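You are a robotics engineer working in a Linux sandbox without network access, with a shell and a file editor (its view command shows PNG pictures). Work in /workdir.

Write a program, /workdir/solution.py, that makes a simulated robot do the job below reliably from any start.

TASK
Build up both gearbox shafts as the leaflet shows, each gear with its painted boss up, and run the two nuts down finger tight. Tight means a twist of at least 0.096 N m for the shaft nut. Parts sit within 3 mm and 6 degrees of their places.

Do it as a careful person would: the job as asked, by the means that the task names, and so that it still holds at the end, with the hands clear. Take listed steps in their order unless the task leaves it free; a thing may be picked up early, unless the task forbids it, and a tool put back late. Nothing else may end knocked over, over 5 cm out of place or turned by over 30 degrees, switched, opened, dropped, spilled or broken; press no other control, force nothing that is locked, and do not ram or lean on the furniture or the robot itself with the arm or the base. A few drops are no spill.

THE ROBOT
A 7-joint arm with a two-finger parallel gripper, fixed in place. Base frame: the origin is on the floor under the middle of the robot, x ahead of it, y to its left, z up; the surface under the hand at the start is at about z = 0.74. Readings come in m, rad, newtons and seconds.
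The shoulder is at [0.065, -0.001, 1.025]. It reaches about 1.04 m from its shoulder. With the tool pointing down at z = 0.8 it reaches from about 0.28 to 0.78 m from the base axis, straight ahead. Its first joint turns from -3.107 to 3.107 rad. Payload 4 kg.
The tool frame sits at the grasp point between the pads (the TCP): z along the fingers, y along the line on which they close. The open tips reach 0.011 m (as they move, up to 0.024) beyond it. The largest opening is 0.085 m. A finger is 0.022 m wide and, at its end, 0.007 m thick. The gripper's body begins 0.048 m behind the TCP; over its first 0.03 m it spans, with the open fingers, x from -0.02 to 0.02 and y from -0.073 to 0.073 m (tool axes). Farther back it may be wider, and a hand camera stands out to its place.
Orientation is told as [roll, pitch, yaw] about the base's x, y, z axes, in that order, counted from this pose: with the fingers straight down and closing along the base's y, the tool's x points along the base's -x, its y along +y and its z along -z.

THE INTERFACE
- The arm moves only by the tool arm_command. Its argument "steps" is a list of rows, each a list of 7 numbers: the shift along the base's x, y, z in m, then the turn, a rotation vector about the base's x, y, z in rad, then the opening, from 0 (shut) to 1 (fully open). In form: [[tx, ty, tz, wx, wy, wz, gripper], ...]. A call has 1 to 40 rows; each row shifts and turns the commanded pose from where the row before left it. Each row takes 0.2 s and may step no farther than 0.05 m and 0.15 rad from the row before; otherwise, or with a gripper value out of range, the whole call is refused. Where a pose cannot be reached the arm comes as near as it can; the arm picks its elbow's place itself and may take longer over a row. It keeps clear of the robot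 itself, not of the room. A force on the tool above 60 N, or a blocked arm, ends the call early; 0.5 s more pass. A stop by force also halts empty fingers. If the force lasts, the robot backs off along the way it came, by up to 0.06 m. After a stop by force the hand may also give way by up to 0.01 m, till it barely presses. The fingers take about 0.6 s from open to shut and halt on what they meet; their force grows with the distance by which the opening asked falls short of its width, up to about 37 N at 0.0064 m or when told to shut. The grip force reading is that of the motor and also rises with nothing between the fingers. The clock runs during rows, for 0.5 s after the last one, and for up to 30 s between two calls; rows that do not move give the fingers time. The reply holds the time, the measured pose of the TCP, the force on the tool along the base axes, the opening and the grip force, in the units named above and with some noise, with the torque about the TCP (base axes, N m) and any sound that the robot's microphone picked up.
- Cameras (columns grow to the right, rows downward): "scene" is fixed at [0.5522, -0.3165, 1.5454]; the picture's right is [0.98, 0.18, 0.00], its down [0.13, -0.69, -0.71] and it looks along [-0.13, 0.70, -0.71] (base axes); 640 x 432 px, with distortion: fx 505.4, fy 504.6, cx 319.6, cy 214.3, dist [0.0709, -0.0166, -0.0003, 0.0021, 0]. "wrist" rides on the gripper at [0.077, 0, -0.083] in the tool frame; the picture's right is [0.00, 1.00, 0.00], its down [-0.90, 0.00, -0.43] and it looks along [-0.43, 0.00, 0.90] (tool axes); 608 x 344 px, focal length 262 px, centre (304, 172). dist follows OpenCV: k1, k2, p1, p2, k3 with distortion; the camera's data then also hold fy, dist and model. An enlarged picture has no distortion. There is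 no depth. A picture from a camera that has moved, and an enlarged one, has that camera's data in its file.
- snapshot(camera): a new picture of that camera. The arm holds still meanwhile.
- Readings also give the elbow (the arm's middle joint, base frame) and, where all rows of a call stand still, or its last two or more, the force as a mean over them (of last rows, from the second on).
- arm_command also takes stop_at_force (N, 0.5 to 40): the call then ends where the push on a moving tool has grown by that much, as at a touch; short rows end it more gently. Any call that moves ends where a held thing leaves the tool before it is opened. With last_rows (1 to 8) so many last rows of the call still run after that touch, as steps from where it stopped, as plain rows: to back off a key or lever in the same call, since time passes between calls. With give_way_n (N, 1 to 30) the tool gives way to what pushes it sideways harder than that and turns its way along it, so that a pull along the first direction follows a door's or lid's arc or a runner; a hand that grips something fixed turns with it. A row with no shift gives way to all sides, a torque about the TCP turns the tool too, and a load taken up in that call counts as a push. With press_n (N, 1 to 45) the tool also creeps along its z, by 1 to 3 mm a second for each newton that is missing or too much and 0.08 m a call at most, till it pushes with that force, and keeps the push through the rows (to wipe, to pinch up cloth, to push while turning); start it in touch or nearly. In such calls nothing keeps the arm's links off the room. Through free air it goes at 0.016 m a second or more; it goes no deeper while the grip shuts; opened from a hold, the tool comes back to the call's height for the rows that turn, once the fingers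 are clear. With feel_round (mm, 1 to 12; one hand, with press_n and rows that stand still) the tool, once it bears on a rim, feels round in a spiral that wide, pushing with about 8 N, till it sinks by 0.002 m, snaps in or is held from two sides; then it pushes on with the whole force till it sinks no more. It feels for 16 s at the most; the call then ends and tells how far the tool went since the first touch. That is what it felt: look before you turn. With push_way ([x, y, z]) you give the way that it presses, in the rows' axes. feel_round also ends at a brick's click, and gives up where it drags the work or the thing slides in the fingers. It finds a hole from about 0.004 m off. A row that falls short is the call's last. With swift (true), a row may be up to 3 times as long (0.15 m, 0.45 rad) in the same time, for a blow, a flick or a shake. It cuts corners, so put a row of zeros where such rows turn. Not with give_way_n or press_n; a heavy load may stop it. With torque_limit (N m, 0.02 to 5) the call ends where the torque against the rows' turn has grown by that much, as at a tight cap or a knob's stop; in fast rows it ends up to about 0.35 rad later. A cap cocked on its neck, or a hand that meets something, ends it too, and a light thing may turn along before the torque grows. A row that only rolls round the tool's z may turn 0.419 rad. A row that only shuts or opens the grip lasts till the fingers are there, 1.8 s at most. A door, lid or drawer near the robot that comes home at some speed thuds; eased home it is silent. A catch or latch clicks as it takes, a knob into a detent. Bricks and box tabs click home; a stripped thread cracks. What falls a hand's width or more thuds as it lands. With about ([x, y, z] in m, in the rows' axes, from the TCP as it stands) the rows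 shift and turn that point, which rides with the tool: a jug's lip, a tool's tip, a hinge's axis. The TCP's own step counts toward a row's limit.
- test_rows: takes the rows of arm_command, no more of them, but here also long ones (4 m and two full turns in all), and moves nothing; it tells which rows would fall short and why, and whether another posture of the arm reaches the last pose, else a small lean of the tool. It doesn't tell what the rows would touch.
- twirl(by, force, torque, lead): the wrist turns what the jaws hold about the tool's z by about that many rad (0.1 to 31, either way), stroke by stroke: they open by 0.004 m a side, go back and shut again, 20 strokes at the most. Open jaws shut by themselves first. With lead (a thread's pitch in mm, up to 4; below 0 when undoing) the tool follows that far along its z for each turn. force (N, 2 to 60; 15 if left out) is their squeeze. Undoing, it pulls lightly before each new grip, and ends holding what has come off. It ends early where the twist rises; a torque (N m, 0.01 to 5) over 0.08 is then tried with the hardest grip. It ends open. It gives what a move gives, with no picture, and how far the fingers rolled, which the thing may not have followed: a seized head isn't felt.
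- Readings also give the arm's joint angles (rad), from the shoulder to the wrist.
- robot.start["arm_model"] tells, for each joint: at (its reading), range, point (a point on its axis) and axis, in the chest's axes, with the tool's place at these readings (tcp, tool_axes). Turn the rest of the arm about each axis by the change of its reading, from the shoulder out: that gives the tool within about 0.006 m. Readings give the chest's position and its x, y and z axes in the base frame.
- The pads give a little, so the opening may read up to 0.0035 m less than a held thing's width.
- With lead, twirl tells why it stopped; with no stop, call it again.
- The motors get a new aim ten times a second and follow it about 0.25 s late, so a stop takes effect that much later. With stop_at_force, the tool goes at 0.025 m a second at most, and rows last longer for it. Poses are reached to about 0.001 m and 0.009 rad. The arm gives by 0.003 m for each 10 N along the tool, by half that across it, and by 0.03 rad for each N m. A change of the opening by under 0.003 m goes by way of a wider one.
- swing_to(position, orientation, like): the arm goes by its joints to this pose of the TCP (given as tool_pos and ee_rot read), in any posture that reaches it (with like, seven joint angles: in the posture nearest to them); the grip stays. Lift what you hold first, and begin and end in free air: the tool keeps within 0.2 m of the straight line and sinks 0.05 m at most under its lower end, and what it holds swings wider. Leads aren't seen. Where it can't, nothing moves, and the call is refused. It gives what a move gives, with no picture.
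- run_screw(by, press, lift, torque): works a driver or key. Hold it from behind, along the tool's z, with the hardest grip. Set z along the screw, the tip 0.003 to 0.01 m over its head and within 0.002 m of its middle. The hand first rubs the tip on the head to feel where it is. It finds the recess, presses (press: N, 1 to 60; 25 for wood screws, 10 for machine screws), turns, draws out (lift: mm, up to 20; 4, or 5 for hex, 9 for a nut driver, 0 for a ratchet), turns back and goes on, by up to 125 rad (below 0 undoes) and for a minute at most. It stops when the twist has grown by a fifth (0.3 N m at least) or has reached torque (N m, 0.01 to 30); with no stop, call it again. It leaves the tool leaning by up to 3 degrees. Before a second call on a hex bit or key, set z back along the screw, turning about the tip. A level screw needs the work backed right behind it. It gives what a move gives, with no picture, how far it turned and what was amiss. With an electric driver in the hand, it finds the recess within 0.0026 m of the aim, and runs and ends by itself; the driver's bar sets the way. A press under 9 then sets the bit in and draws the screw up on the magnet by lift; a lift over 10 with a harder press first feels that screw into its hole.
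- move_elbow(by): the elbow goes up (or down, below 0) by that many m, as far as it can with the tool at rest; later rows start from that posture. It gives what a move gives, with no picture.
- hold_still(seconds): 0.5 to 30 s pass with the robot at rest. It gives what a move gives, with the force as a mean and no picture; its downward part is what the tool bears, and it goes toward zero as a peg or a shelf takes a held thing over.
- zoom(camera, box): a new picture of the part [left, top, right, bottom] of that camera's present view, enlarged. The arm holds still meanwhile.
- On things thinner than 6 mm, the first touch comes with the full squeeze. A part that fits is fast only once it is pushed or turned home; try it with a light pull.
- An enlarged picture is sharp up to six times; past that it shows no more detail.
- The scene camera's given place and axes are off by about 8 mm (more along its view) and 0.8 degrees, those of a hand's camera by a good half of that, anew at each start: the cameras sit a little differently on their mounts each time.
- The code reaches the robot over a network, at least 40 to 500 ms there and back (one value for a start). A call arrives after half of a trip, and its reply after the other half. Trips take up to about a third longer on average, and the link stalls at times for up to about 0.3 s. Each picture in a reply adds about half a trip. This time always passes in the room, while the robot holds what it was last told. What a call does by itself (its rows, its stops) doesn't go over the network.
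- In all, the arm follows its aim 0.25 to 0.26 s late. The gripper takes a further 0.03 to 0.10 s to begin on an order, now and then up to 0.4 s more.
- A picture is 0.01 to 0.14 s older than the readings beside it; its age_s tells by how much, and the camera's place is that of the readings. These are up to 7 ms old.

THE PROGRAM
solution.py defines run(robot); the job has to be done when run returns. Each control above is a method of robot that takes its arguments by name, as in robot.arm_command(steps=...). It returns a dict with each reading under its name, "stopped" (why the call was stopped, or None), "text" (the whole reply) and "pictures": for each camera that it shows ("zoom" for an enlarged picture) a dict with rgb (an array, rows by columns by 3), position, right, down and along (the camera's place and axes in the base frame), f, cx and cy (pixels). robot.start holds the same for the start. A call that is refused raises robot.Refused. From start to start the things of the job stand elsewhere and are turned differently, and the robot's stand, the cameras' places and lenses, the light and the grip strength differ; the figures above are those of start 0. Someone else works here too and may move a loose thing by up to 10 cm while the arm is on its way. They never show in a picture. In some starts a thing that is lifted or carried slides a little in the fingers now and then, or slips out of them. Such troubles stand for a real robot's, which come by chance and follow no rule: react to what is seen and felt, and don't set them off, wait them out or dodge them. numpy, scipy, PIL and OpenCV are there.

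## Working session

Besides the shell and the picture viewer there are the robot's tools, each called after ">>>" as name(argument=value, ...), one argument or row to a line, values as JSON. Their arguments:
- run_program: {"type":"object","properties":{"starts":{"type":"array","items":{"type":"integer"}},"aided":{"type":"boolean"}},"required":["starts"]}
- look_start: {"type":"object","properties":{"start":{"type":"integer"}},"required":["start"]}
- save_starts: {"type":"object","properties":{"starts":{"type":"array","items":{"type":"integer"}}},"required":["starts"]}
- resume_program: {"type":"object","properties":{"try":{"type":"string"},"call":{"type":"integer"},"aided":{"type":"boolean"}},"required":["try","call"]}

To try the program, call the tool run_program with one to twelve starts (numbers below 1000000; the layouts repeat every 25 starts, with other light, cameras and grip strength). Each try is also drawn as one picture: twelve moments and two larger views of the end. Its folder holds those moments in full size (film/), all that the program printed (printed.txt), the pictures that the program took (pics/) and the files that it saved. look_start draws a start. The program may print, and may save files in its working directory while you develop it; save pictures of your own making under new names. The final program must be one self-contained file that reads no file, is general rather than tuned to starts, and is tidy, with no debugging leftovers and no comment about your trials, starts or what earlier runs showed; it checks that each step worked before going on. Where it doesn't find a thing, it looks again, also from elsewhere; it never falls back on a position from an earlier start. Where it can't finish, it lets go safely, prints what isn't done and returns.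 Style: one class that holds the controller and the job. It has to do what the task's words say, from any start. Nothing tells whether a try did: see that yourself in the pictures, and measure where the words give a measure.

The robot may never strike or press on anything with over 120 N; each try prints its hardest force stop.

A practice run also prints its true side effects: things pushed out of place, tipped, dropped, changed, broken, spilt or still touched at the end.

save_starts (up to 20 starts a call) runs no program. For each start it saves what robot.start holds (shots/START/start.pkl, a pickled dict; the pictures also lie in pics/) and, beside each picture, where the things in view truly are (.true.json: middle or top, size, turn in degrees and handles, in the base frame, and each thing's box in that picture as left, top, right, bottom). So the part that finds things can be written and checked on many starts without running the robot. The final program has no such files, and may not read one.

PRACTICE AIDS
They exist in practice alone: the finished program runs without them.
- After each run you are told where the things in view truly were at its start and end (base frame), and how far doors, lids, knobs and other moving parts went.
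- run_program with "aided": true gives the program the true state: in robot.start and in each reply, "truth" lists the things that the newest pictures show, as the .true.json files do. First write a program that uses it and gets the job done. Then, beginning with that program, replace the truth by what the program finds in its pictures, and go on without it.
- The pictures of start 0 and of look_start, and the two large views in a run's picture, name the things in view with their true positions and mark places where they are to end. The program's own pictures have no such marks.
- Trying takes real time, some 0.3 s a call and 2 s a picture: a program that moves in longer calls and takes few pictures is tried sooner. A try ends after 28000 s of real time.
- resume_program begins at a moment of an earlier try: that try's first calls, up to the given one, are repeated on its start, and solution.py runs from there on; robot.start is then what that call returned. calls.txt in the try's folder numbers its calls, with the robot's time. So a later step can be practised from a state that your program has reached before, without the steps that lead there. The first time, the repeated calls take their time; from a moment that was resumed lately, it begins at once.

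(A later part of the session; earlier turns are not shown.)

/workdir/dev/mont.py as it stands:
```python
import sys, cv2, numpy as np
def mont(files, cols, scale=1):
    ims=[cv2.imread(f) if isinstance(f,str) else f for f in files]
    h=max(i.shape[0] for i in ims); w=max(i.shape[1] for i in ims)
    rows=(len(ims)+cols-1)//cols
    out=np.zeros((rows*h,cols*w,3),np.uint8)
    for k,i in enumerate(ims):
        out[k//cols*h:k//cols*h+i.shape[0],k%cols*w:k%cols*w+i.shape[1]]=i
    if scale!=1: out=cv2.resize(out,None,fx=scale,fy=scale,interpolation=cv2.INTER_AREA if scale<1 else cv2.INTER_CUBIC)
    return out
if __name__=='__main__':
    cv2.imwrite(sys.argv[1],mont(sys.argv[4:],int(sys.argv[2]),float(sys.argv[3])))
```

>>> run_program(
  starts=[18,19,20,21,22,23,24],
)

```text
start 18: the program ran to its end; ended at 1098 s after 406 calls; force stops 0; side effects: none; picture: runs/034_start18/film.png
truly, at the start (base frame, m): red marked gear middle [0.394, 0.578, 0.752], turned -128.0 degrees; black spacer sleeve middle [0.435, 0.246, 0.748], turned -89.0 degrees; yellow marked gear middle [0.236, 0.575, 0.751], turned -154.0 degrees; blue marked gear middle [0.504, 0.202, 0.751], turned 59.0 degrees; sealed bearing middle [0.714, 0.326, 0.746], turned 12.0 degrees; orange marked gear middle [0.762, 0.164, 0.752], turned 138.0 degrees; black spacer sleeve middle [0.403, 0.368, 0.748], turned 61.0 degrees; green marked gear middle [0.793, -0.083, 0.752], turned 84.0 degrees; bronze thrust ring middle [0.554, 0.133, 0.745], turned -39.0 degrees; purple marked gear middle [0.685, 0.002, 0.751], turned 97.0 degrees; sealed bearing middle [0.905, 0.085, 0.746], turned -8.0 degrees; shaft nut middle [0.684, 0.383, 0.747], turned 34.0 degrees;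 shaft nut middle [0.454, 0.134, 0.747], turned 130.0 degrees
truly, at the end (base frame, m): red marked gear middle [0.523, 0.346, 0.788], turned -165.0 degrees; yellow marked gear middle [0.523, 0.347, 0.827], turned 162.0 degrees; blue marked gear middle [0.523, 0.346, 0.849], turned 74.0 degrees; sealed bearing middle [0.524, 0.347, 0.866], turned -3.0 degrees; orange marked gear middle [0.617, 0.253, 0.788], turned 154.0 degrees; black spacer sleeve middle [0.524, 0.346, 0.808], turned 43.0 degrees; green marked gear middle [0.616, 0.253, 0.828], turned 135.0 degrees; bronze thrust ring middle [0.617, 0.253, 0.845], turned -23.0 degrees; purple marked gear middle [0.616, 0.253, 0.861], turned 134.0 degrees; sealed bearing middle [0.617, 0.253, 0.878], turned 6.0 degrees; shaft nut middle [0.523, 0.346, 0.881], turned 133.0 degrees; shaft nut middle [0.617, 0.253, 0.893], turned -119.0 degrees
Setback: the red gear is not in the fingers
Both shafts are built up and both nuts are finger tight.

start 19: the program ran to its end; ended at 854 s after 352 calls; force stops 0; side effects: none; picture: runs/034_start19/film.png
truly, at the start (base frame, m): red marked gear middle [0.385, 0.251, 0.752], turned -180.0 degrees; black spacer sleeve middle [0.056, 0.696, 0.748], turned -12.0 degrees; yellow marked gear middle [0.169, 0.529, 0.751], turned 3.0 degrees; blue marked gear middle [0.358, 0.58, 0.751], turned 119.0 degrees; sealed bearing middle [0.231, 0.431, 0.746], turned -57.0 degrees; orange marked gear middle [0.746, 0.233, 0.752], turned -179.0 degrees; black spacer sleeve middle [0.349, 0.31, 0.748], turned 169.0 degrees; green marked gear middle [0.5, 0.496, 0.752], turned 154.0 degrees; bronze thrust ring middle [0.464, 0.141, 0.745], turned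 -143.0 degrees; purple marked gear middle [0.541, 0.079, 0.751], turned 42.0 degrees; sealed bearing middle [0.557, 0.267, 0.746], turned 165.0 degrees; shaft nut middle [0.567, 0.445, 0.747], turned 180.0 degrees; shaft nut middle [0.503, 0.223, 0.747], turned 87.0 degrees
truly, at the end (base frame, m): red marked gear middle [0.346, 0.452, 0.788], turned -165.0 degrees; yellow marked gear middle [0.346, 0.453, 0.827], turned -14.0 degrees; blue marked gear middle [0.347, 0.453, 0.849], turned 136.0 degrees; sealed bearing middle [0.346, 0.453, 0.866], turned -73.0 degrees; orange marked gear middle [0.44, 0.359, 0.788], turned -172.0 degrees; black spacer sleeve middle [0.346, 0.452, 0.808], turned 156.0 degrees; green marked gear middle [0.44, 0.36, 0.828], turned 134.0 degrees; purple marked gear middle [0.44, 0.359, 0.861], turned 75.0 degrees; sealed bearing middle [0.44, 0.359, 0.878], turned 180.0 degrees; shaft nut middle [0.346, 0.453, 0.881], turned -26.0 degrees; shaft nut middle [0.44, 0.359, 0.893], turned -160.0 degrees
Both shafts are built up and both nuts are finger tight.

start 20: the program ran to its end; ended at 980 s after 379 calls; force stops 0; side effects: none; picture: runs/034_start20/film.png
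truly, at the start (base frame, m): red marked gear middle [0.252, 0.541, 0.752], turned -67.0 degrees; black spacer sleeve middle [0.236, 0.399, 0.748], turned -80.0 degrees; yellow marked gear middle [0.247, 0.643, 0.751], turned -85.0 degrees; blue marked gear middle [0.176, 0.509, 0.751], turned -42.0 degrees; sealed bearing middle [0.039, 0.571, 0.746], turned 21.0 degrees; orange marked gear middle [0.561, 0.399, 0.752], turned 132.0 degrees; black spacer sleeve middle [0.364, 0.314, 0.748], turned -51.0 degrees; green marked gear middle [0.707, 0.358, 0.752], turned -2.0 degrees; bronze thrust ring middle [0.421, 0.193, 0.745], turned -153.0 degrees; purple marked gear middle [0.545, 0.106, 0.751], turned 170.0 degrees; sealed bearing middle [0.527, 0.269, 0.746], turned -26.0 degrees; shaft nut middle [0.356, 0.22, 0.747], turned -166.0 degrees; shaft nut middle [0.305, 0.245, 0.747], turned -111.0 degrees
truly, at the end (base frame, m): red marked gear middle [0.347, 0.453, 0.788], turned -105.0 degrees; black spacer sleeve middle [0.346, 0.452, 0.808], turned -89.0 degrees; yellow marked gear middle [0.347, 0.453, 0.827], turned -104.0 degrees; blue marked gear middle [0.346, 0.453, 0.849], turned -46.0 degrees; sealed bearing middle [0.44, 0.359, 0.878], turned -25.0 degrees; orange marked gear middle [0.44, 0.359, 0.788], turned 120.0 degrees; green marked gear middle [0.44, 0.359, 0.828], turned 14.0 degrees; purple marked gear middle [0.44, 0.359, 0.861], turned -165.0 degrees; sealed bearing middle [0.347, 0.453, 0.866], turned -11.0 degrees; shaft nut middle [0.44, 0.359, 0.893], turned -40.0 degrees; shaft nut middle [0.347, 0.452, 0.881], turned 94.0 degrees
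Setback: the purple gear is not in the fingers
Both shafts are built up and both nuts are finger tight.

start 21: the program ran to its end; ended at 1271 s after 483 calls; force stops 0; side effects: none; picture: runs/034_start21/film.png
truly, at the start (base frame, m): red marked gear middle [0.262, 0.446, 0.752], turned -147.0 degrees; black spacer sleeve middle [0.294, 0.511, 0.748], turned -2.0 degrees; yellow marked gear middle [0.481, 0.499, 0.751], turned 145.0 degrees; blue marked gear middle [0.376, 0.541, 0.751], turned -79.0 degrees; sealed bearing middle [0.644, 0.303, 0.746], turned 168.0 degrees; orange marked gear middle [0.746, 0.402, 0.752], turned -4.0 degrees; black spacer sleeve middle [0.785, 0.017, 0.748], turned -79.0 degrees; green marked gear middle [0.722, 0.068, 0.752], turned -18.0 degrees; bronze thrust ring middle [0.577, 0.135, 0.745], turned 144.0 degrees; purple marked gear middle [0.439, 0.099, 0.751], turned -89.0 degrees; sealed bearing middle [0.634, -0.083, 0.746], turned -140.0 degrees; shaft nut middle [0.212, 0.414, 0.747], turned 25.0 degrees; shaft nut middle [0.324, 0.275, 0.747], turned -149.0 degrees
truly, at the end (base frame, m): red marked gear middle [0.452, 0.346, 0.788], turned -165.0 degrees; black spacer sleeve middle [0.453, 0.346, 0.808], turned 31.0 degrees; yellow marked gear middle [0.453, 0.347, 0.827], turned 131.0 degrees; blue marked gear middle [0.453, 0.346, 0.849], turned -104.0 degrees; sealed bearing middle [0.453, 0.346, 0.866], turned 180.0 degrees; orange marked gear middle [0.546, 0.253, 0.788], turned -30.0 degrees; green marked gear middle [0.546, 0.253, 0.828], turned 16.0 degrees; bronze thrust ring middle [0.546, 0.253, 0.845], turned -171.0 degrees; purple marked gear middle [0.546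, 0.253, 0.861], turned -105.0 degrees; sealed bearing middle [0.546, 0.253, 0.878], turned -111.0 degrees; shaft nut middle [0.546, 0.253, 0.893], turned 124.0 degrees; shaft nut middle [0.453, 0.346, 0.881], turned -42.0 degrees
Setback: the sleeve is not in the fingers
Setback: the sleeve is not in the fingers
Setback: the bearing is not in the fingers
Setback: the bearing is not in the fingers
Both shafts are built up and both nuts are finger tight.

start 22: the program ran to its end; ended at 930 s after 403 calls; force stops 0; side effects: none; picture: runs/034_start22/film.png
truly, at the start (base frame, m): red marked gear middle [0.461, 0.57, 0.752], turned -34.0 degrees; black spacer sleeve middle [0.176, 0.548, 0.748], turned 21.0 degrees; yellow marked gear middle [0.255, 0.489, 0.751], turned 68.0 degrees; blue marked gear middle [0.202, 0.691, 0.751], turned 129.0 degrees; sealed bearing middle [0.324, 0.384, 0.746], turned 59.0 degrees; orange marked gear middle [0.713, 0.416, 0.752], turned 68.0 degrees; black spacer sleeve middle [0.549, 0.236, 0.748], turned 123.0 degrees; green marked gear middle [0.776, 0.108, 0.752], turned 53.0 degrees; bronze thrust ring middle [0.495, 0.123, 0.745], turned 42.0 degrees; purple marked gear middle [0.393, 0.285, 0.751], turned 31.0 degrees; sealed bearing middle [0.679, 0.07, 0.746], turned 148.0 degrees; shaft nut middle [0.241, 0.385, 0.747], turned -145.0 degrees; shaft nut middle [0.645, 0.299, 0.747], turned -57.0 degrees
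truly, at the end (base frame, m): red marked gear middle [0.417, 0.453, 0.788], turned -45.0 degrees; yellow marked gear middle [0.417, 0.453, 0.827], turned 52.0 degrees; blue marked gear middle [0.418, 0.453, 0.849], turned 135.0 degrees; sealed bearing middle [0.417, 0.453, 0.866], turned 45.0 degrees; orange marked gear middle [0.511, 0.359, 0.788], turned 90.0 degrees; black spacer sleeve middle [0.417, 0.453, 0.808], turned 141.0 degrees; green marked gear middle [0.511, 0.359, 0.828], turned 75.0 degrees; bronze thrust ring middle [0.511, 0.36, 0.845], turned 56.0 degrees; purple marked gear middle [0.511, 0.359, 0.861], turned -164.0 degrees; sealed bearing middle [0.511, 0.359, 0.878], turned -168.0 degrees; shaft nut middle [0.417, 0.452, 0.881], turned -32.0 degrees; shaft nut middle [0.511, 0.359, 0.893], turned 74.0 degrees
Setback: the fingers did not close on the sleeve
Setback: the purple gear is not in the fingers
Both shafts are built up and both nuts are finger tight.

start 23: the program ran to its end; ended at 885 s after 376 calls; force stops 0; side effects: none; picture: runs/034_start23/film.png
truly, at the start (base frame, m): red marked gear middle [0.475, 0.548, 0.752], turned 109.0 degrees; black spacer sleeve middle [0.645, 0.284, 0.748], turned -88.0 degrees; yellow marked gear middle [0.517, 0.305, 0.751], turned 46.0 degrees; blue marked gear middle [0.465, 0.11, 0.751], turned -151.0 degrees; sealed bearing middle [0.358, 0.388, 0.746], turned 131.0 degrees; orange marked gear middle [0.73, 0.048, 0.752], turned -21.0 degrees; black spacer sleeve middle [0.387, -0.344, 0.748], turned 112.0 degrees; green marked gear middle [0.66, -0.084, 0.752], turned -111.0 degrees; bronze thrust ring middle [0.563, -0.19, 0.745], turned 23.0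 degrees; purple marked gear middle [0.786, -0.142, 0.751], turned -126.0 degrees; sealed bearing middle [0.476, -0.081, 0.746], turned 81.0 degrees; shaft nut middle [0.566, 0.459, 0.747], turned 70.0 degrees; shaft nut middle [0.454, 0.211, 0.747], turned -109.0 degrees
truly, at the end (base frame, m): red marked gear middle [0.565, 0.175, 0.788], turned 90.0 degrees; black spacer sleeve middle [0.565, 0.175, 0.808], turned 153.0 degrees; yellow marked gear middle [0.565, 0.175, 0.827], turned 45.0 degrees; blue marked gear middle [0.565, 0.175, 0.849], turned -149.0 degrees; sealed bearing middle [0.565, 0.043, 0.878], turned 72.0 degrees; orange marked gear middle [0.565, 0.043, 0.788], turned -14.0 degrees; green marked gear middle [0.565, 0.043, 0.828], turned -91.0 degrees; purple marked gear middle [0.565, 0.043, 0.861], turned -89.0 degrees; sealed bearing middle [0.565, 0.175, 0.866], turned 111.0 degrees; shaft nut middle [0.565, 0.043, 0.893], turned 161.0 degrees; shaft nut middle [0.565, 0.175, 0.881], turned -5.0 degrees
Both shafts are built up and both nuts are finger tight.

start 24: the program ran to its end; ended at 946 s after 352 calls; force stops 0; side effects: none; picture: runs/034_start24/film.png
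truly, at the start (base frame, m): red marked gear middle [0.409, 0.27, 0.752], turned -24.0 degrees; black spacer sleeve middle [0.35, 0.481, 0.748], turned -55.0 degrees; yellow marked gear middle [0.182, 0.524, 0.751], turned 153.0 degrees; blue marked gear middle [0.395, 0.57, 0.751], turned 113.0 degrees; sealed bearing middle [0.297, 0.53, 0.746], turned -60.0 degrees; orange marked gear middle [0.644, 0.431, 0.752], turned -25.0 degrees; black spacer sleeve middle [0.633, -0.007, 0.748], turned -47.0 degrees; green marked gear middle [0.61, 0.124, 0.752], turned -151.0 degrees; bronze thrust ring middle [0.734, 0.322, 0.745], turned -56.0 degrees; purple marked gear middle [0.705, 0.023, 0.751], turned -165.0 degrees; sealed bearing middle [0.554, 0.05, 0.746], turned 109.0 degrees; shaft nut middle [0.39, 0.355, 0.747], turned -26.0 degrees; shaft nut middle [0.655, 0.24, 0.747], turned -156.0 degrees
truly, at the end (base frame, m): red marked gear middle [0.452, 0.417, 0.788], turned -45.0 degrees; black spacer sleeve middle [0.453, 0.417, 0.808], turned -67.0 degrees; yellow marked gear middle [0.453, 0.417, 0.827], turned 138.0 degrees; blue marked gear middle [0.453, 0.417, 0.849], turned 74.0 degrees; sealed bearing middle [0.453, 0.418, 0.866], turned -75.0 degrees; orange marked gear middle [0.546, 0.324, 0.788], turned -9.0 degrees; green marked gear middle [0.546, 0.324, 0.828], turned -104.0 degrees; bronze thrust ring middle [0.546, 0.324, 0.845], turned -41.0 degrees; purple marked gear middle [0.546, 0.324, 0.861], turned -106.0 degrees; sealed bearing middle [0.546, 0.324, 0.878], turned 153.0 degrees; shaft nut middle [0.453, 0.417, 0.881], turned -37.0 degrees; shaft nut middle [0.546, 0.324, 0.893], turned 10.0 degrees
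Both shafts are built up and both nuts are finger tight.
```

```bash
cd /workdir && python3 - <<'E'
import sys,glob,cv2,numpy as np
sys.path.insert(0,'dev')
from mont import mont
ims=[]
for d in sorted(glob.glob('runs/034_*')):
    im=cv2.imread(d+'/film.png'); ims.append(im[600:1000,:])
cv2.imwrite('dev/m.png',mont(ims,2,0.7))
ims=[]
for d in sorted(glob.glob('runs/030_*'))[:5]+sorted(glob.glob('runs/034_*')):
    f=sorted(glob.glob(d+'/pics/*_wrist.png'))[-1]; im=cv2.imread(f); ims.append(im[20:230,130:430])
cv2.imwrite('dev/m2.png',mont(ims,4,1.4))
E
```

```text
(no output)
```

View /workdir/dev/m.png

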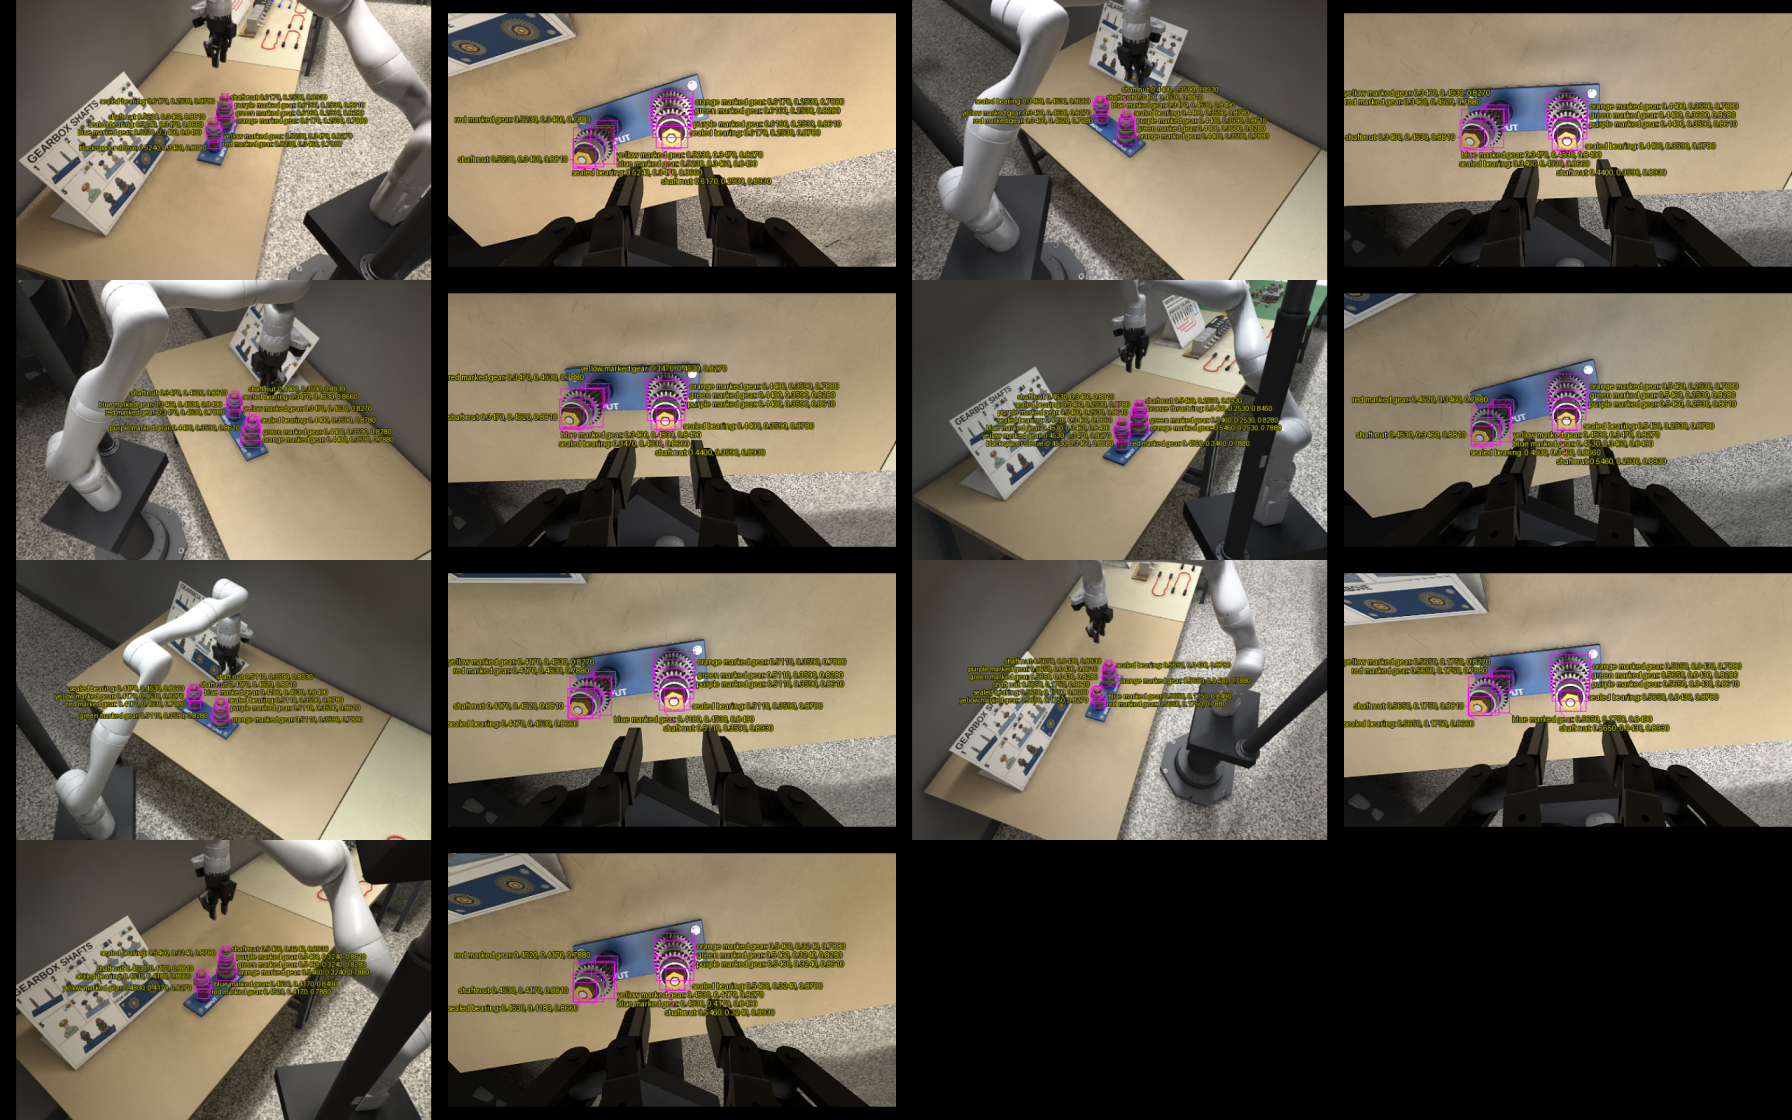

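View /workdir/dev/m2.png

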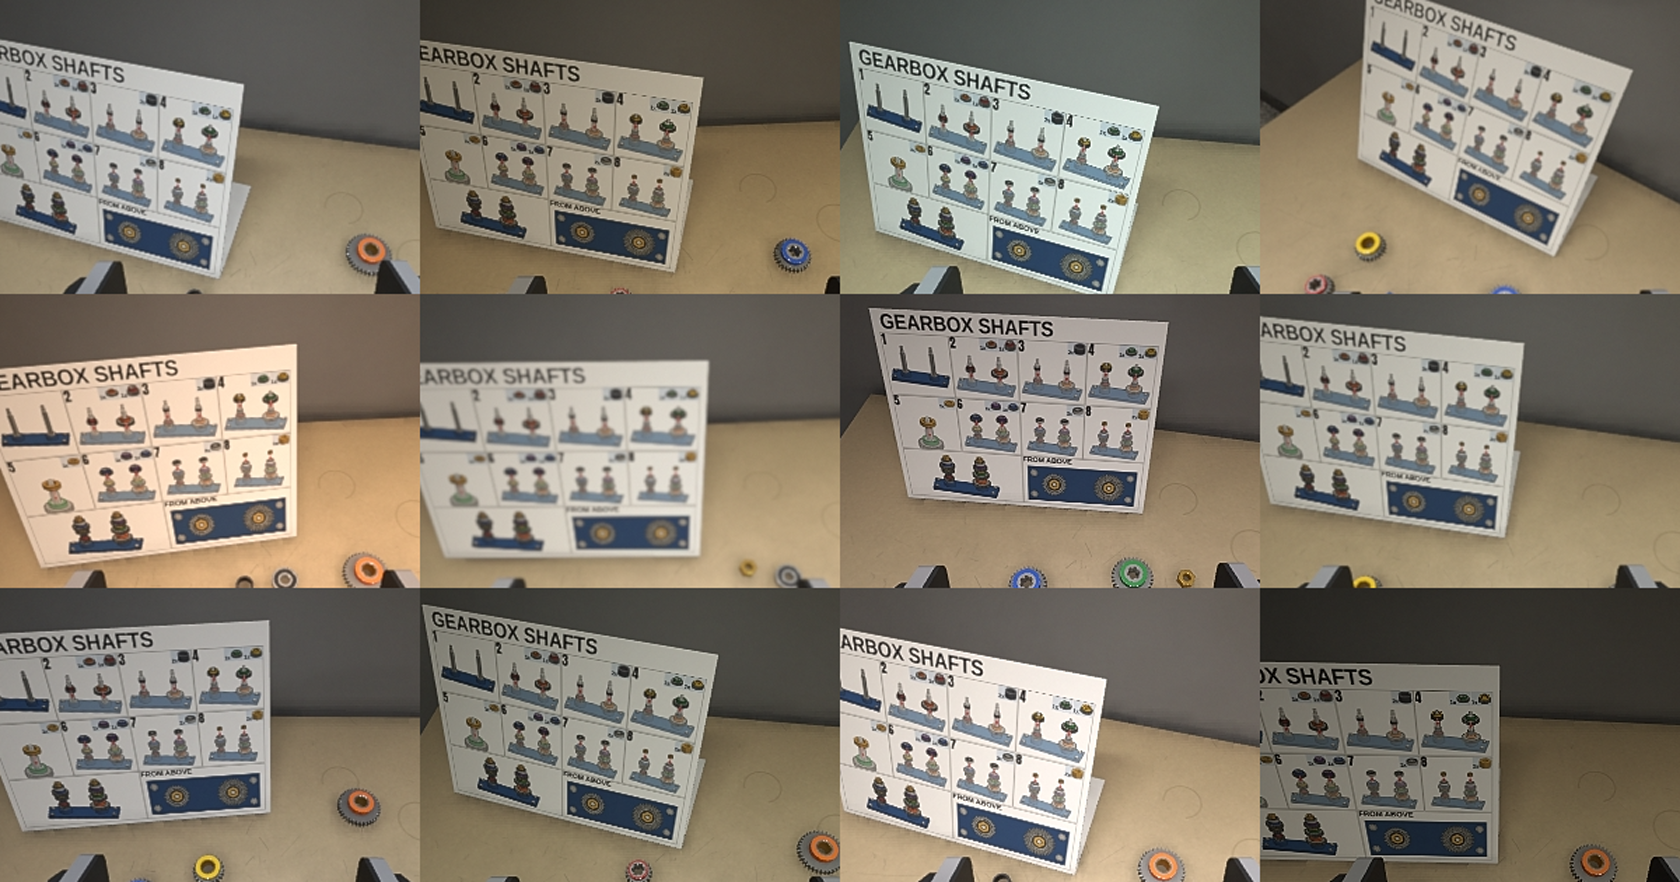

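>>> run_program(
  starts=[4001,5128,7354,9080,12306,20433,31559,47610],
)

```text
start 4001: the program ran to its end; ended at 935 s after 411 calls; force stops 0; side effects: none; picture: runs/035_start4001/film.png
truly, at the start (base frame, m): red marked gear middle [0.227, 0.552, 0.752], turned 128.0 degrees; black spacer sleeve middle [0.07, 0.679, 0.748], turned -169.0 degrees; yellow marked gear middle [0.19, 0.464, 0.751], turned 157.0 degrees; blue marked gear middle [0.198, 0.659, 0.751], turned 13.0 degrees; sealed bearing middle [0.31, 0.311, 0.746], turned 150.0 degrees; orange marked gear middle [0.611, 0.407, 0.752], turned 101.0 degrees; black spacer sleeve middle [0.447, 0.104, 0.748], turned -138.0 degrees; green marked gear middle [0.744, 0.104, 0.752], turned 113.0 degrees; bronze thrust ring middle [0.474, 0.195, 0.745], turned 109.0 degrees; purple marked gear middle [0.648, 0.139, 0.751], turned 17.0 degrees; sealed bearing middle [0.563, -0.011, 0.746], turned -137.0 degrees; shaft nut middle [0.044, 0.571, 0.747], turned -135.0 degrees; shaft nut middle [0.422, 0.513, 0.747], turned 158.0 degrees
truly, at the end (base frame, m): red marked gear middle [0.347, 0.453, 0.788], turned 135.0 degrees; yellow marked gear middle [0.347, 0.453, 0.827], turned 141.0 degrees; blue marked gear middle [0.346, 0.453, 0.849], turned 14.0 degrees; sealed bearing middle [0.347, 0.453, 0.866], turned 165.0 degrees; orange marked gear middle [0.44, 0.36, 0.788], turned 119.0 degrees; green marked gear middle [0.44, 0.359, 0.828], turned 136.0 degrees; purple marked gear middle [0.44, 0.359, 0.861], turned 76.0 degrees; sealed bearing middle [0.44, 0.359, 0.878], turned -91.0 degrees; shaft nut middle [0.44, 0.359, 0.893], turned -41.0 degrees; shaft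 nut middle [0.347, 0.452, 0.881], turned -86.0 degrees; leaflet middle [0.463, 0.776, 0.873], turned -44.0 degrees
Setback: the orange gear is not in the fingers
Setback: the purple gear is not in the fingers
Both shafts are built up and both nuts are finger tight.

start 5128: the program ran to its end; ended at 978 s after 386 calls; force stops 0; side effects: none; picture: runs/035_start5128/film.png
truly, at the start (base frame, m): red marked gear middle [0.462, -0.028, 0.752], turned 45.0 degrees; black spacer sleeve middle [0.69, 0.227, 0.748], turned -21.0 degrees; yellow marked gear middle [0.615, 0.229, 0.751], turned -112.0 degrees; blue marked gear middle [0.453, 0.242, 0.751], turned -177.0 degrees; sealed bearing middle [0.559, 0.309, 0.746], turned 179.0 degrees; orange marked gear middle [0.663, -0.242, 0.752], turned -98.0 degrees; black spacer sleeve middle [0.483, 0.125, 0.748], turned -6.0 degrees; green marked gear middle [0.764, -0.308, 0.752], turned 86.0 degrees; bronze thrust ring middle [0.709, -0.411, 0.745], turned 130.0 degrees; purple marked gear middle [0.474, -0.414, 0.751], turned 169.0 degrees; sealed bearing middle [0.546, -0.236, 0.746], turned -154.0 degrees; shaft nut middle [0.381, 0.153, 0.747], turned -12.0 degrees; shaft nut middle [0.717, -0.093, 0.747], turned 152.0 degrees
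truly, at the end (base frame, m): red marked gear middle [0.615, 0.025, 0.788], turned 30.0 degrees; yellow marked gear middle [0.615, 0.025, 0.827], turned -112.0 degrees; blue marked gear middle [0.615, 0.025, 0.849], turned 151.0 degrees; sealed bearing middle [0.615, -0.107, 0.878], turned 150.0 degrees; orange marked gear middle [0.615, -0.107, 0.788], turned -90.0 degrees; black spacer sleeve middle [0.615, 0.025, 0.808], turned 0.0 degrees; green marked gear middle [0.615, -0.107, 0.828], turned 89.0 degrees; bronze thrust ring middle [0.616, -0.107, 0.845], turned 165.0 degrees; purple marked gear middle [0.615, -0.107, 0.861], turned -149.0 degrees; sealed bearing middle [0.615, 0.025, 0.866], turned -127.0 degrees; shaft nut middle [0.615, -0.107, 0.893], turned 85.0 degrees; shaft nut middle [0.615, 0.025, 0.881], turned -141.0 degrees; leaflet middle [0.889, 0.128, 0.873], turned -86.0 degrees
Setback: the orange gear is not in the fingers
Setback: the blue gear is no longer where it was
Both shafts are built up and both nuts are finger tight.

start 7354: the program ran to its end; ended at 1013 s after 372 calls; force stops 0; side effects: none; picture: runs/035_start7354/film.png
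truly, at the start (base frame, m): red marked gear middle [0.227, 0.348, 0.752], turned 76.0 degrees; black spacer sleeve middle [0.277, 0.304, 0.748], turned -68.0 degrees; yellow marked gear middle [0.322, 0.441, 0.751], turned 90.0 degrees; blue marked gear middle [0.228, 0.515, 0.751], turned 53.0 degrees; sealed bearing middle [0.313, 0.581, 0.746], turned -88.0 degrees; orange marked gear middle [0.46, 0.156, 0.752], turned 107.0 degrees; black spacer sleeve middle [0.665, 0.215, 0.748], turned -50.0 degrees; green marked gear middle [0.728, 0.349, 0.752], turned -119.0 degrees; bronze thrust ring middle [0.724, 0.123, 0.745], turned -172.0 degrees; purple marked gear middle [0.344, 0.246, 0.751], turned 130.0 degrees; sealed bearing middle [0.636, -0.089, 0.746], turned -159.0 degrees; shaft nut middle [0.379, 0.512, 0.747], turned 145.0 degrees; shaft nut middle [0.588, 0.374, 0.747], turned -53.0 degrees
truly, at the end (base frame, m): red marked gear middle [0.453, 0.346, 0.788], turned 75.0 degrees; black spacer sleeve middle [0.453, 0.346, 0.808], turned -87.0 degrees; yellow marked gear middle [0.453, 0.346, 0.827], turned 75.0 degrees; blue marked gear middle [0.453, 0.346, 0.849], turned 14.0 degrees; sealed bearing middle [0.453, 0.347, 0.866], turned -103.0 degrees; orange marked gear middle [0.546, 0.253, 0.788], turned 126.0 degrees; green marked gear middle [0.546, 0.253, 0.828], turned -106.0 degrees; bronze thrust ring middle [0.546, 0.253, 0.845], turned -157.0 degrees; purple marked gear middle [0.546, 0.253, 0.861], turned 134.0 degrees; sealed bearing middle [0.546, 0.253, 0.878], turned -114.0 degrees; shaft nut middle [0.546, 0.253, 0.893], turned -116.0 degrees; shaft nut middle [0.453, 0.346, 0.881], turned 78.0 degrees; leaflet middle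 [0.614, 0.637, 0.873], turned -47.0 degrees
Both shafts are built up and both nuts are finger tight.

start 9080: the program ran to its end; ended at 916 s after 364 calls; force stops 0; side effects: none; picture: runs/035_start9080/film.png
truly, at the start (base frame, m): red marked gear middle [0.156, 0.45, 0.752], turned -155.0 degrees; black spacer sleeve middle [0.238, 0.583, 0.748], turned -112.0 degrees; yellow marked gear middle [0.396, 0.651, 0.751], turned 40.0 degrees; blue marked gear middle [0.247, 0.412, 0.751], turned 65.0 degrees; sealed bearing middle [0.504, 0.121, 0.746], turned -90.0 degrees; orange marked gear middle [0.375, 0.238, 0.752], turned -43.0 degrees; black spacer sleeve middle [0.555, 0.434, 0.748], turned -78.0 degrees; green marked gear middle [0.787, 0.334, 0.752], turned 113.0 degrees; bronze thrust ring middle [0.583, 0.228, 0.745], turned 114.0 degrees; purple marked gear middle [0.636, 0.339, 0.751], turned -19.0 degrees; sealed bearing middle [0.428, 0.327, 0.746], turned -17.0 degrees; shaft nut middle [0.233, 0.515, 0.747], turned 11.0 degrees; shaft nut middle [0.336, 0.563, 0.747], turned -46.0 degrees
truly, at the end (base frame, m): red marked gear middle [0.417, 0.453, 0.788], turned -165.0 degrees; yellow marked gear middle [0.418, 0.453, 0.827], turned 26.0 degrees; blue marked gear middle [0.417, 0.453, 0.849], turned 74.0 degrees; sealed bearing middle [0.511, 0.36, 0.878], turned -75.0 degrees; orange marked gear middle [0.511, 0.359, 0.788], turned -31.0 degrees; black spacer sleeve middle [0.417, 0.453, 0.808], turned -58.0 degrees; green marked gear middle [0.511, 0.359, 0.828], turned 135.0 degrees; bronze thrust ring middle [0.51, 0.36, 0.845], turned 129.0 degrees; purple marked gear middle [0.511, 0.359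, 0.861], turned 14.0 degrees; sealed bearing middle [0.418, 0.453, 0.866], turned 149.0 degrees; shaft nut middle [0.511, 0.359, 0.893], turned 134.0 degrees; shaft nut middle [0.417, 0.452, 0.881], turned 88.0 degrees; leaflet middle [0.528, 0.761, 0.873], turned -46.0 degrees
Both shafts are built up and both nuts are finger tight.

start 12306: the program ran to its end; ended at 901 s after 394 calls; force stops 0; side effects: none; picture: runs/035_start12306/film.png
truly, at the start (base frame, m): red marked gear middle [0.114, 0.583, 0.752], turned 112.0 degrees; black spacer sleeve middle [0.215, 0.323, 0.748], turned 163.0 degrees; yellow marked gear middle [0.407, 0.554, 0.751], turned 167.0 degrees; blue marked gear middle [0.29, 0.371, 0.751], turned -146.0 degrees; sealed bearing middle [0.412, 0.175, 0.746], turned -48.0 degrees; orange marked gear middle [0.526, 0.033, 0.752], turned -99.0 degrees; black spacer sleeve middle [0.578, 0.388, 0.748], turned 175.0 degrees; green marked gear middle [0.601, 0.21, 0.752], turned 124.0 degrees; bronze thrust ring middle [0.823, 0.307, 0.745], turned -107.0 degrees; purple marked gear middle [0.37, 0.294, 0.751], turned 70.0 degrees; sealed bearing middle [0.714, 0.396, 0.746], turned 3.0 degrees; shaft nut middle [0.176, 0.523, 0.747], turned -157.0 degrees; shaft nut middle [0.273, 0.289, 0.747], turned -108.0 degrees
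truly, at the end (base frame, m): red marked gear middle [0.347, 0.453, 0.788], turned 75.0 degrees; black spacer sleeve middle [0.347, 0.453, 0.808], turned 152.0 degrees; yellow marked gear middle [0.347, 0.453, 0.827], turned 151.0 degrees; blue marked gear middle [0.347, 0.453, 0.849], turned -166.0 degrees; sealed bearing middle [0.347, 0.453, 0.866], turned -32.0 degrees; orange marked gear middle [0.44, 0.359, 0.788], turned -60.0 degrees; green marked gear middle [0.44, 0.359, 0.828], turned 133.0 degrees; bronze thrust ring middle [0.44, 0.36, 0.845], turned -92.0 degrees; purple marked gear middle [0.44, 0.359, 0.861], turned 134.0 degrees; sealed bearing middle [0.44, 0.359, 0.878], turned 7.0 degrees; shaft nut middle [0.44, 0.359, 0.893], turned -41.0 degrees; shaft nut middle [0.346, 0.453, 0.881], turned 34.0 degrees; leaflet middle [0.495, 0.723, 0.873], turned -51.0 degrees
Setback: the bearing is not in the fingers
Both shafts are built up and both nuts are finger tight.

start 20433: the program ran to its end; ended at 912 s after 398 calls; force stops 0; side effects: none; picture: runs/035_start20433/film.png
truly, at the start (base frame, m): red marked gear middle [0.415, 0.604, 0.752], turned 71.0 degrees; black spacer sleeve middle [0.267, 0.433, 0.748], turned -146.0 degrees; yellow marked gear middle [0.378, 0.393, 0.751], turned -29.0 degrees; blue marked gear middle [0.455, 0.45, 0.751], turned 42.0 degrees; sealed bearing middle [0.371, 0.268, 0.746], turned 22.0 degrees; orange marked gear middle [0.777, 0.003, 0.752], turned -14.0 degrees; black spacer sleeve middle [0.458, 0.234, 0.748], turned 6.0 degrees; green marked gear middle [0.645, 0.027, 0.752], turned 24.0 degrees; bronze thrust ring middle [0.535, 0.124, 0.745], turned -56.0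 degrees; purple marked gear middle [0.754, 0.133, 0.751], turned 178.0 degrees; sealed bearing middle [0.768, 0.227, 0.746], turned 137.0 degrees; shaft nut middle [0.608, 0.103, 0.747], turned -73.0 degrees; shaft nut middle [0.573, 0.164, 0.747], turned -138.0 degrees
truly, at the end (base frame, m): red marked gear middle [0.523, 0.347, 0.788], turned 75.0 degrees; yellow marked gear middle [0.523, 0.347, 0.827], turned -44.0 degrees; blue marked gear middle [0.524, 0.346, 0.849], turned 14.0 degrees; sealed bearing middle [0.524, 0.346, 0.866], turned 7.0 degrees; orange marked gear middle [0.617, 0.253, 0.788], turned -1.0 degrees; black spacer sleeve middle [0.524, 0.347, 0.808], turned 24.0 degrees; green marked gear middle [0.616, 0.253, 0.828], turned 75.0 degrees; bronze thrust ring middle [0.617, 0.253, 0.845], turned -42.0 degrees; purple marked gear middle [0.617, 0.253, 0.861], turned -164.0 degrees; sealed bearing middle [0.617, 0.253, 0.878], turned 152.0 degrees; shaft nut middle [0.617, 0.253, 0.893], turned 45.0 degrees; shaft nut middle [0.523, 0.346, 0.881], turned -167.0 degrees; leaflet middle [0.667, 0.655, 0.873], turned -45.0 degrees
Both shafts are built up and both nuts are finger tight.

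start 31559: the program ran to its end; ended at 892 s after 352 calls; force stops 0; side effects: none; picture: runs/035_start31559/film.png
truly, at the start (base frame, m): red marked gear middle [0.215, 0.421, 0.752], turned -51.0 degrees; black spacer sleeve middle [0.331, 0.464, 0.748], turned 89.0 degrees; yellow marked gear middle [0.287, 0.658, 0.751], turned -146.0 degrees; blue marked gear middle [0.31, 0.329, 0.751], turned -145.0 degrees; sealed bearing middle [0.198, 0.533, 0.746], turned -91.0 degrees; orange marked gear middle [0.852, 0.065, 0.752], turned -172.0 degrees; black spacer sleeve middle [0.455, 0.461, 0.748], turned 138.0 degrees; green marked gear middle [0.8, 0.3, 0.752], turned 125.0 degrees; bronze thrust ring middle [0.651, 0.242, 0.745], turned -115.0 degrees; purple marked gear middle [0.706, 0.044, 0.751], turned 68.0 degrees; sealed bearing middle [0.427, 0.157, 0.746], turned -34.0 degrees; shaft nut middle [0.486, 0.198, 0.747], turned 92.0 degrees; shaft nut middle [0.379, 0.25, 0.747], turned 73.0 degrees
truly, at the end (base frame, m): red marked gear middle [0.418, 0.382, 0.788], turned -105.0 degrees; yellow marked gear middle [0.417, 0.381, 0.827], turned -165.0 degrees; blue marked gear middle [0.418, 0.382, 0.849], turned -165.0 degrees; sealed bearing middle [0.511, 0.289, 0.878], turned -136.0 degrees; orange marked gear middle [0.511, 0.288, 0.788], turned -125.0 degrees; black spacer sleeve middle [0.417, 0.382, 0.808], turned 154.0 degrees; green marked gear middle [0.511, 0.288, 0.828], turned 133.0 degrees; bronze thrust ring middle [0.511, 0.288, 0.845], turned -101.0 degrees; purple marked gear middle [0.511, 0.288, 0.861], turned 74.0 degrees; sealed bearing middle [0.418, 0.382, 0.866], turned -19.0 degrees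; shaft nut middle [0.511, 0.288, 0.893], turned -51.0 degrees; shaft nut middle [0.417, 0.382, 0.881], turned -157.0 degrees; leaflet middle [0.562, 0.674, 0.873], turned -32.0 degrees
Both shafts are built up and both nuts are finger tight.

start 47610: the program ran to its end; ended at 938 s after 384 calls; force stops 0; side effects: none; picture: runs/035_start47610/film.png
truly, at the start (base frame, m): red marked gear middle [0.637, 0.47, 0.752], turned -8.0 degrees; black spacer sleeve middle [0.489, 0.447, 0.748], turned 159.0 degrees; yellow marked gear middle [0.64, 0.387, 0.751], turned 79.0 degrees; blue marked gear middle [0.698, 0.083, 0.751], turned 36.0 degrees; sealed bearing middle [0.619, 0.269, 0.746], turned -34.0 degrees; orange marked gear middle [0.758, -0.025, 0.752], turned -98.0 degrees; black spacer sleeve middle [0.708, -0.22, 0.748], turned -79.0 degrees; green marked gear middle [0.514, -0.164, 0.752], turned -39.0 degrees; bronze thrust ring middle [0.574, -0.321, 0.745], turned -102.0 degrees; purple marked gear middle [0.677, -0.14, 0.751], turned -114.0 degrees; sealed bearing middle [0.49, -0.408, 0.746], turned 49.0 degrees; shaft nut middle [0.487, 0.051, 0.747], turned 49.0 degrees; shaft nut middle [0.484, 0.238, 0.747], turned 83.0 degrees
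truly, at the end (base frame, m): red marked gear middle [0.615, 0.125, 0.788], turned -30.0 degrees; black spacer sleeve middle [0.615, 0.125, 0.808], turned 126.0 degrees; yellow marked gear middle [0.615, 0.125, 0.827], turned 48.0 degrees; blue marked gear middle [0.615, 0.125, 0.849], turned 31.0 degrees; sealed bearing middle [0.615, 0.125, 0.866], turned -65.0 degrees; orange marked gear middle [0.615, -0.007, 0.788], turned -89.0 degrees; green marked gear middle [0.615, -0.007, 0.828], turned -29.0 degrees; bronze thrust ring middle [0.616, -0.007, 0.845], turned -75.0 degrees; purple marked gear middle [0.615, -0.007, 0.861], turned -91.0 degrees; sealed bearing middle [0.615, -0.007, 0.878], turned 79.0 degrees; shaft nut middle [0.615, 0.125, 0.881], turned 169.0 degrees; shaft nut middle [0.615, -0.007, 0.893], turned 155.0 degrees
Setback: the orange gear is no longer where it was
Both shafts are built up and both nuts are finger tight.
```

```bash
cd /workdir && cmp solution.py /tmp/clean_v3.py && cmp solution.py runs/035_start47610/solution.py && echo same && grep -c -i -E 'debug|open\(|pickle|truth' solution.py; cat runs/034_*/printed.txt runs/035_*/printed.txt | sed -E 's/the (red|orange|yellow|green|blue|purple) gear|the sleeve|the bearing|the nut/PART/' | sort | uniq -c; echo "tries with a slip: $(grep -l 'not in the fingers' runs/034_*/printed.txt runs/035_*/printed.txt | wc -l)"; echo "tries with a missed pick: $(grep -l -E 'no longer|did not close' runs/034_*/printed.txt runs/035_*/printed.txt | wc -l)"; python3 - <<'E'
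import sys,glob,cv2
sys.path.insert(0,'dev')
from mont import mont
cv2.imwrite('dev/m.png',mont([cv2.imread(d+'/film.png')[600:1000,:] for d in sorted(glob.glob('runs/035_*'))],2,0.7))
E
```

```text
same
0
     15 Both shafts are built up and both nuts are finger tight.
      2 Setback: PART is no longer where it was
     11 Setback: PART is not in the fingers
      1 Setback: the fingers did not close on PART
tries with a slip: 7
tries with a missed pick: 3
```

View /workdir/dev/m.png

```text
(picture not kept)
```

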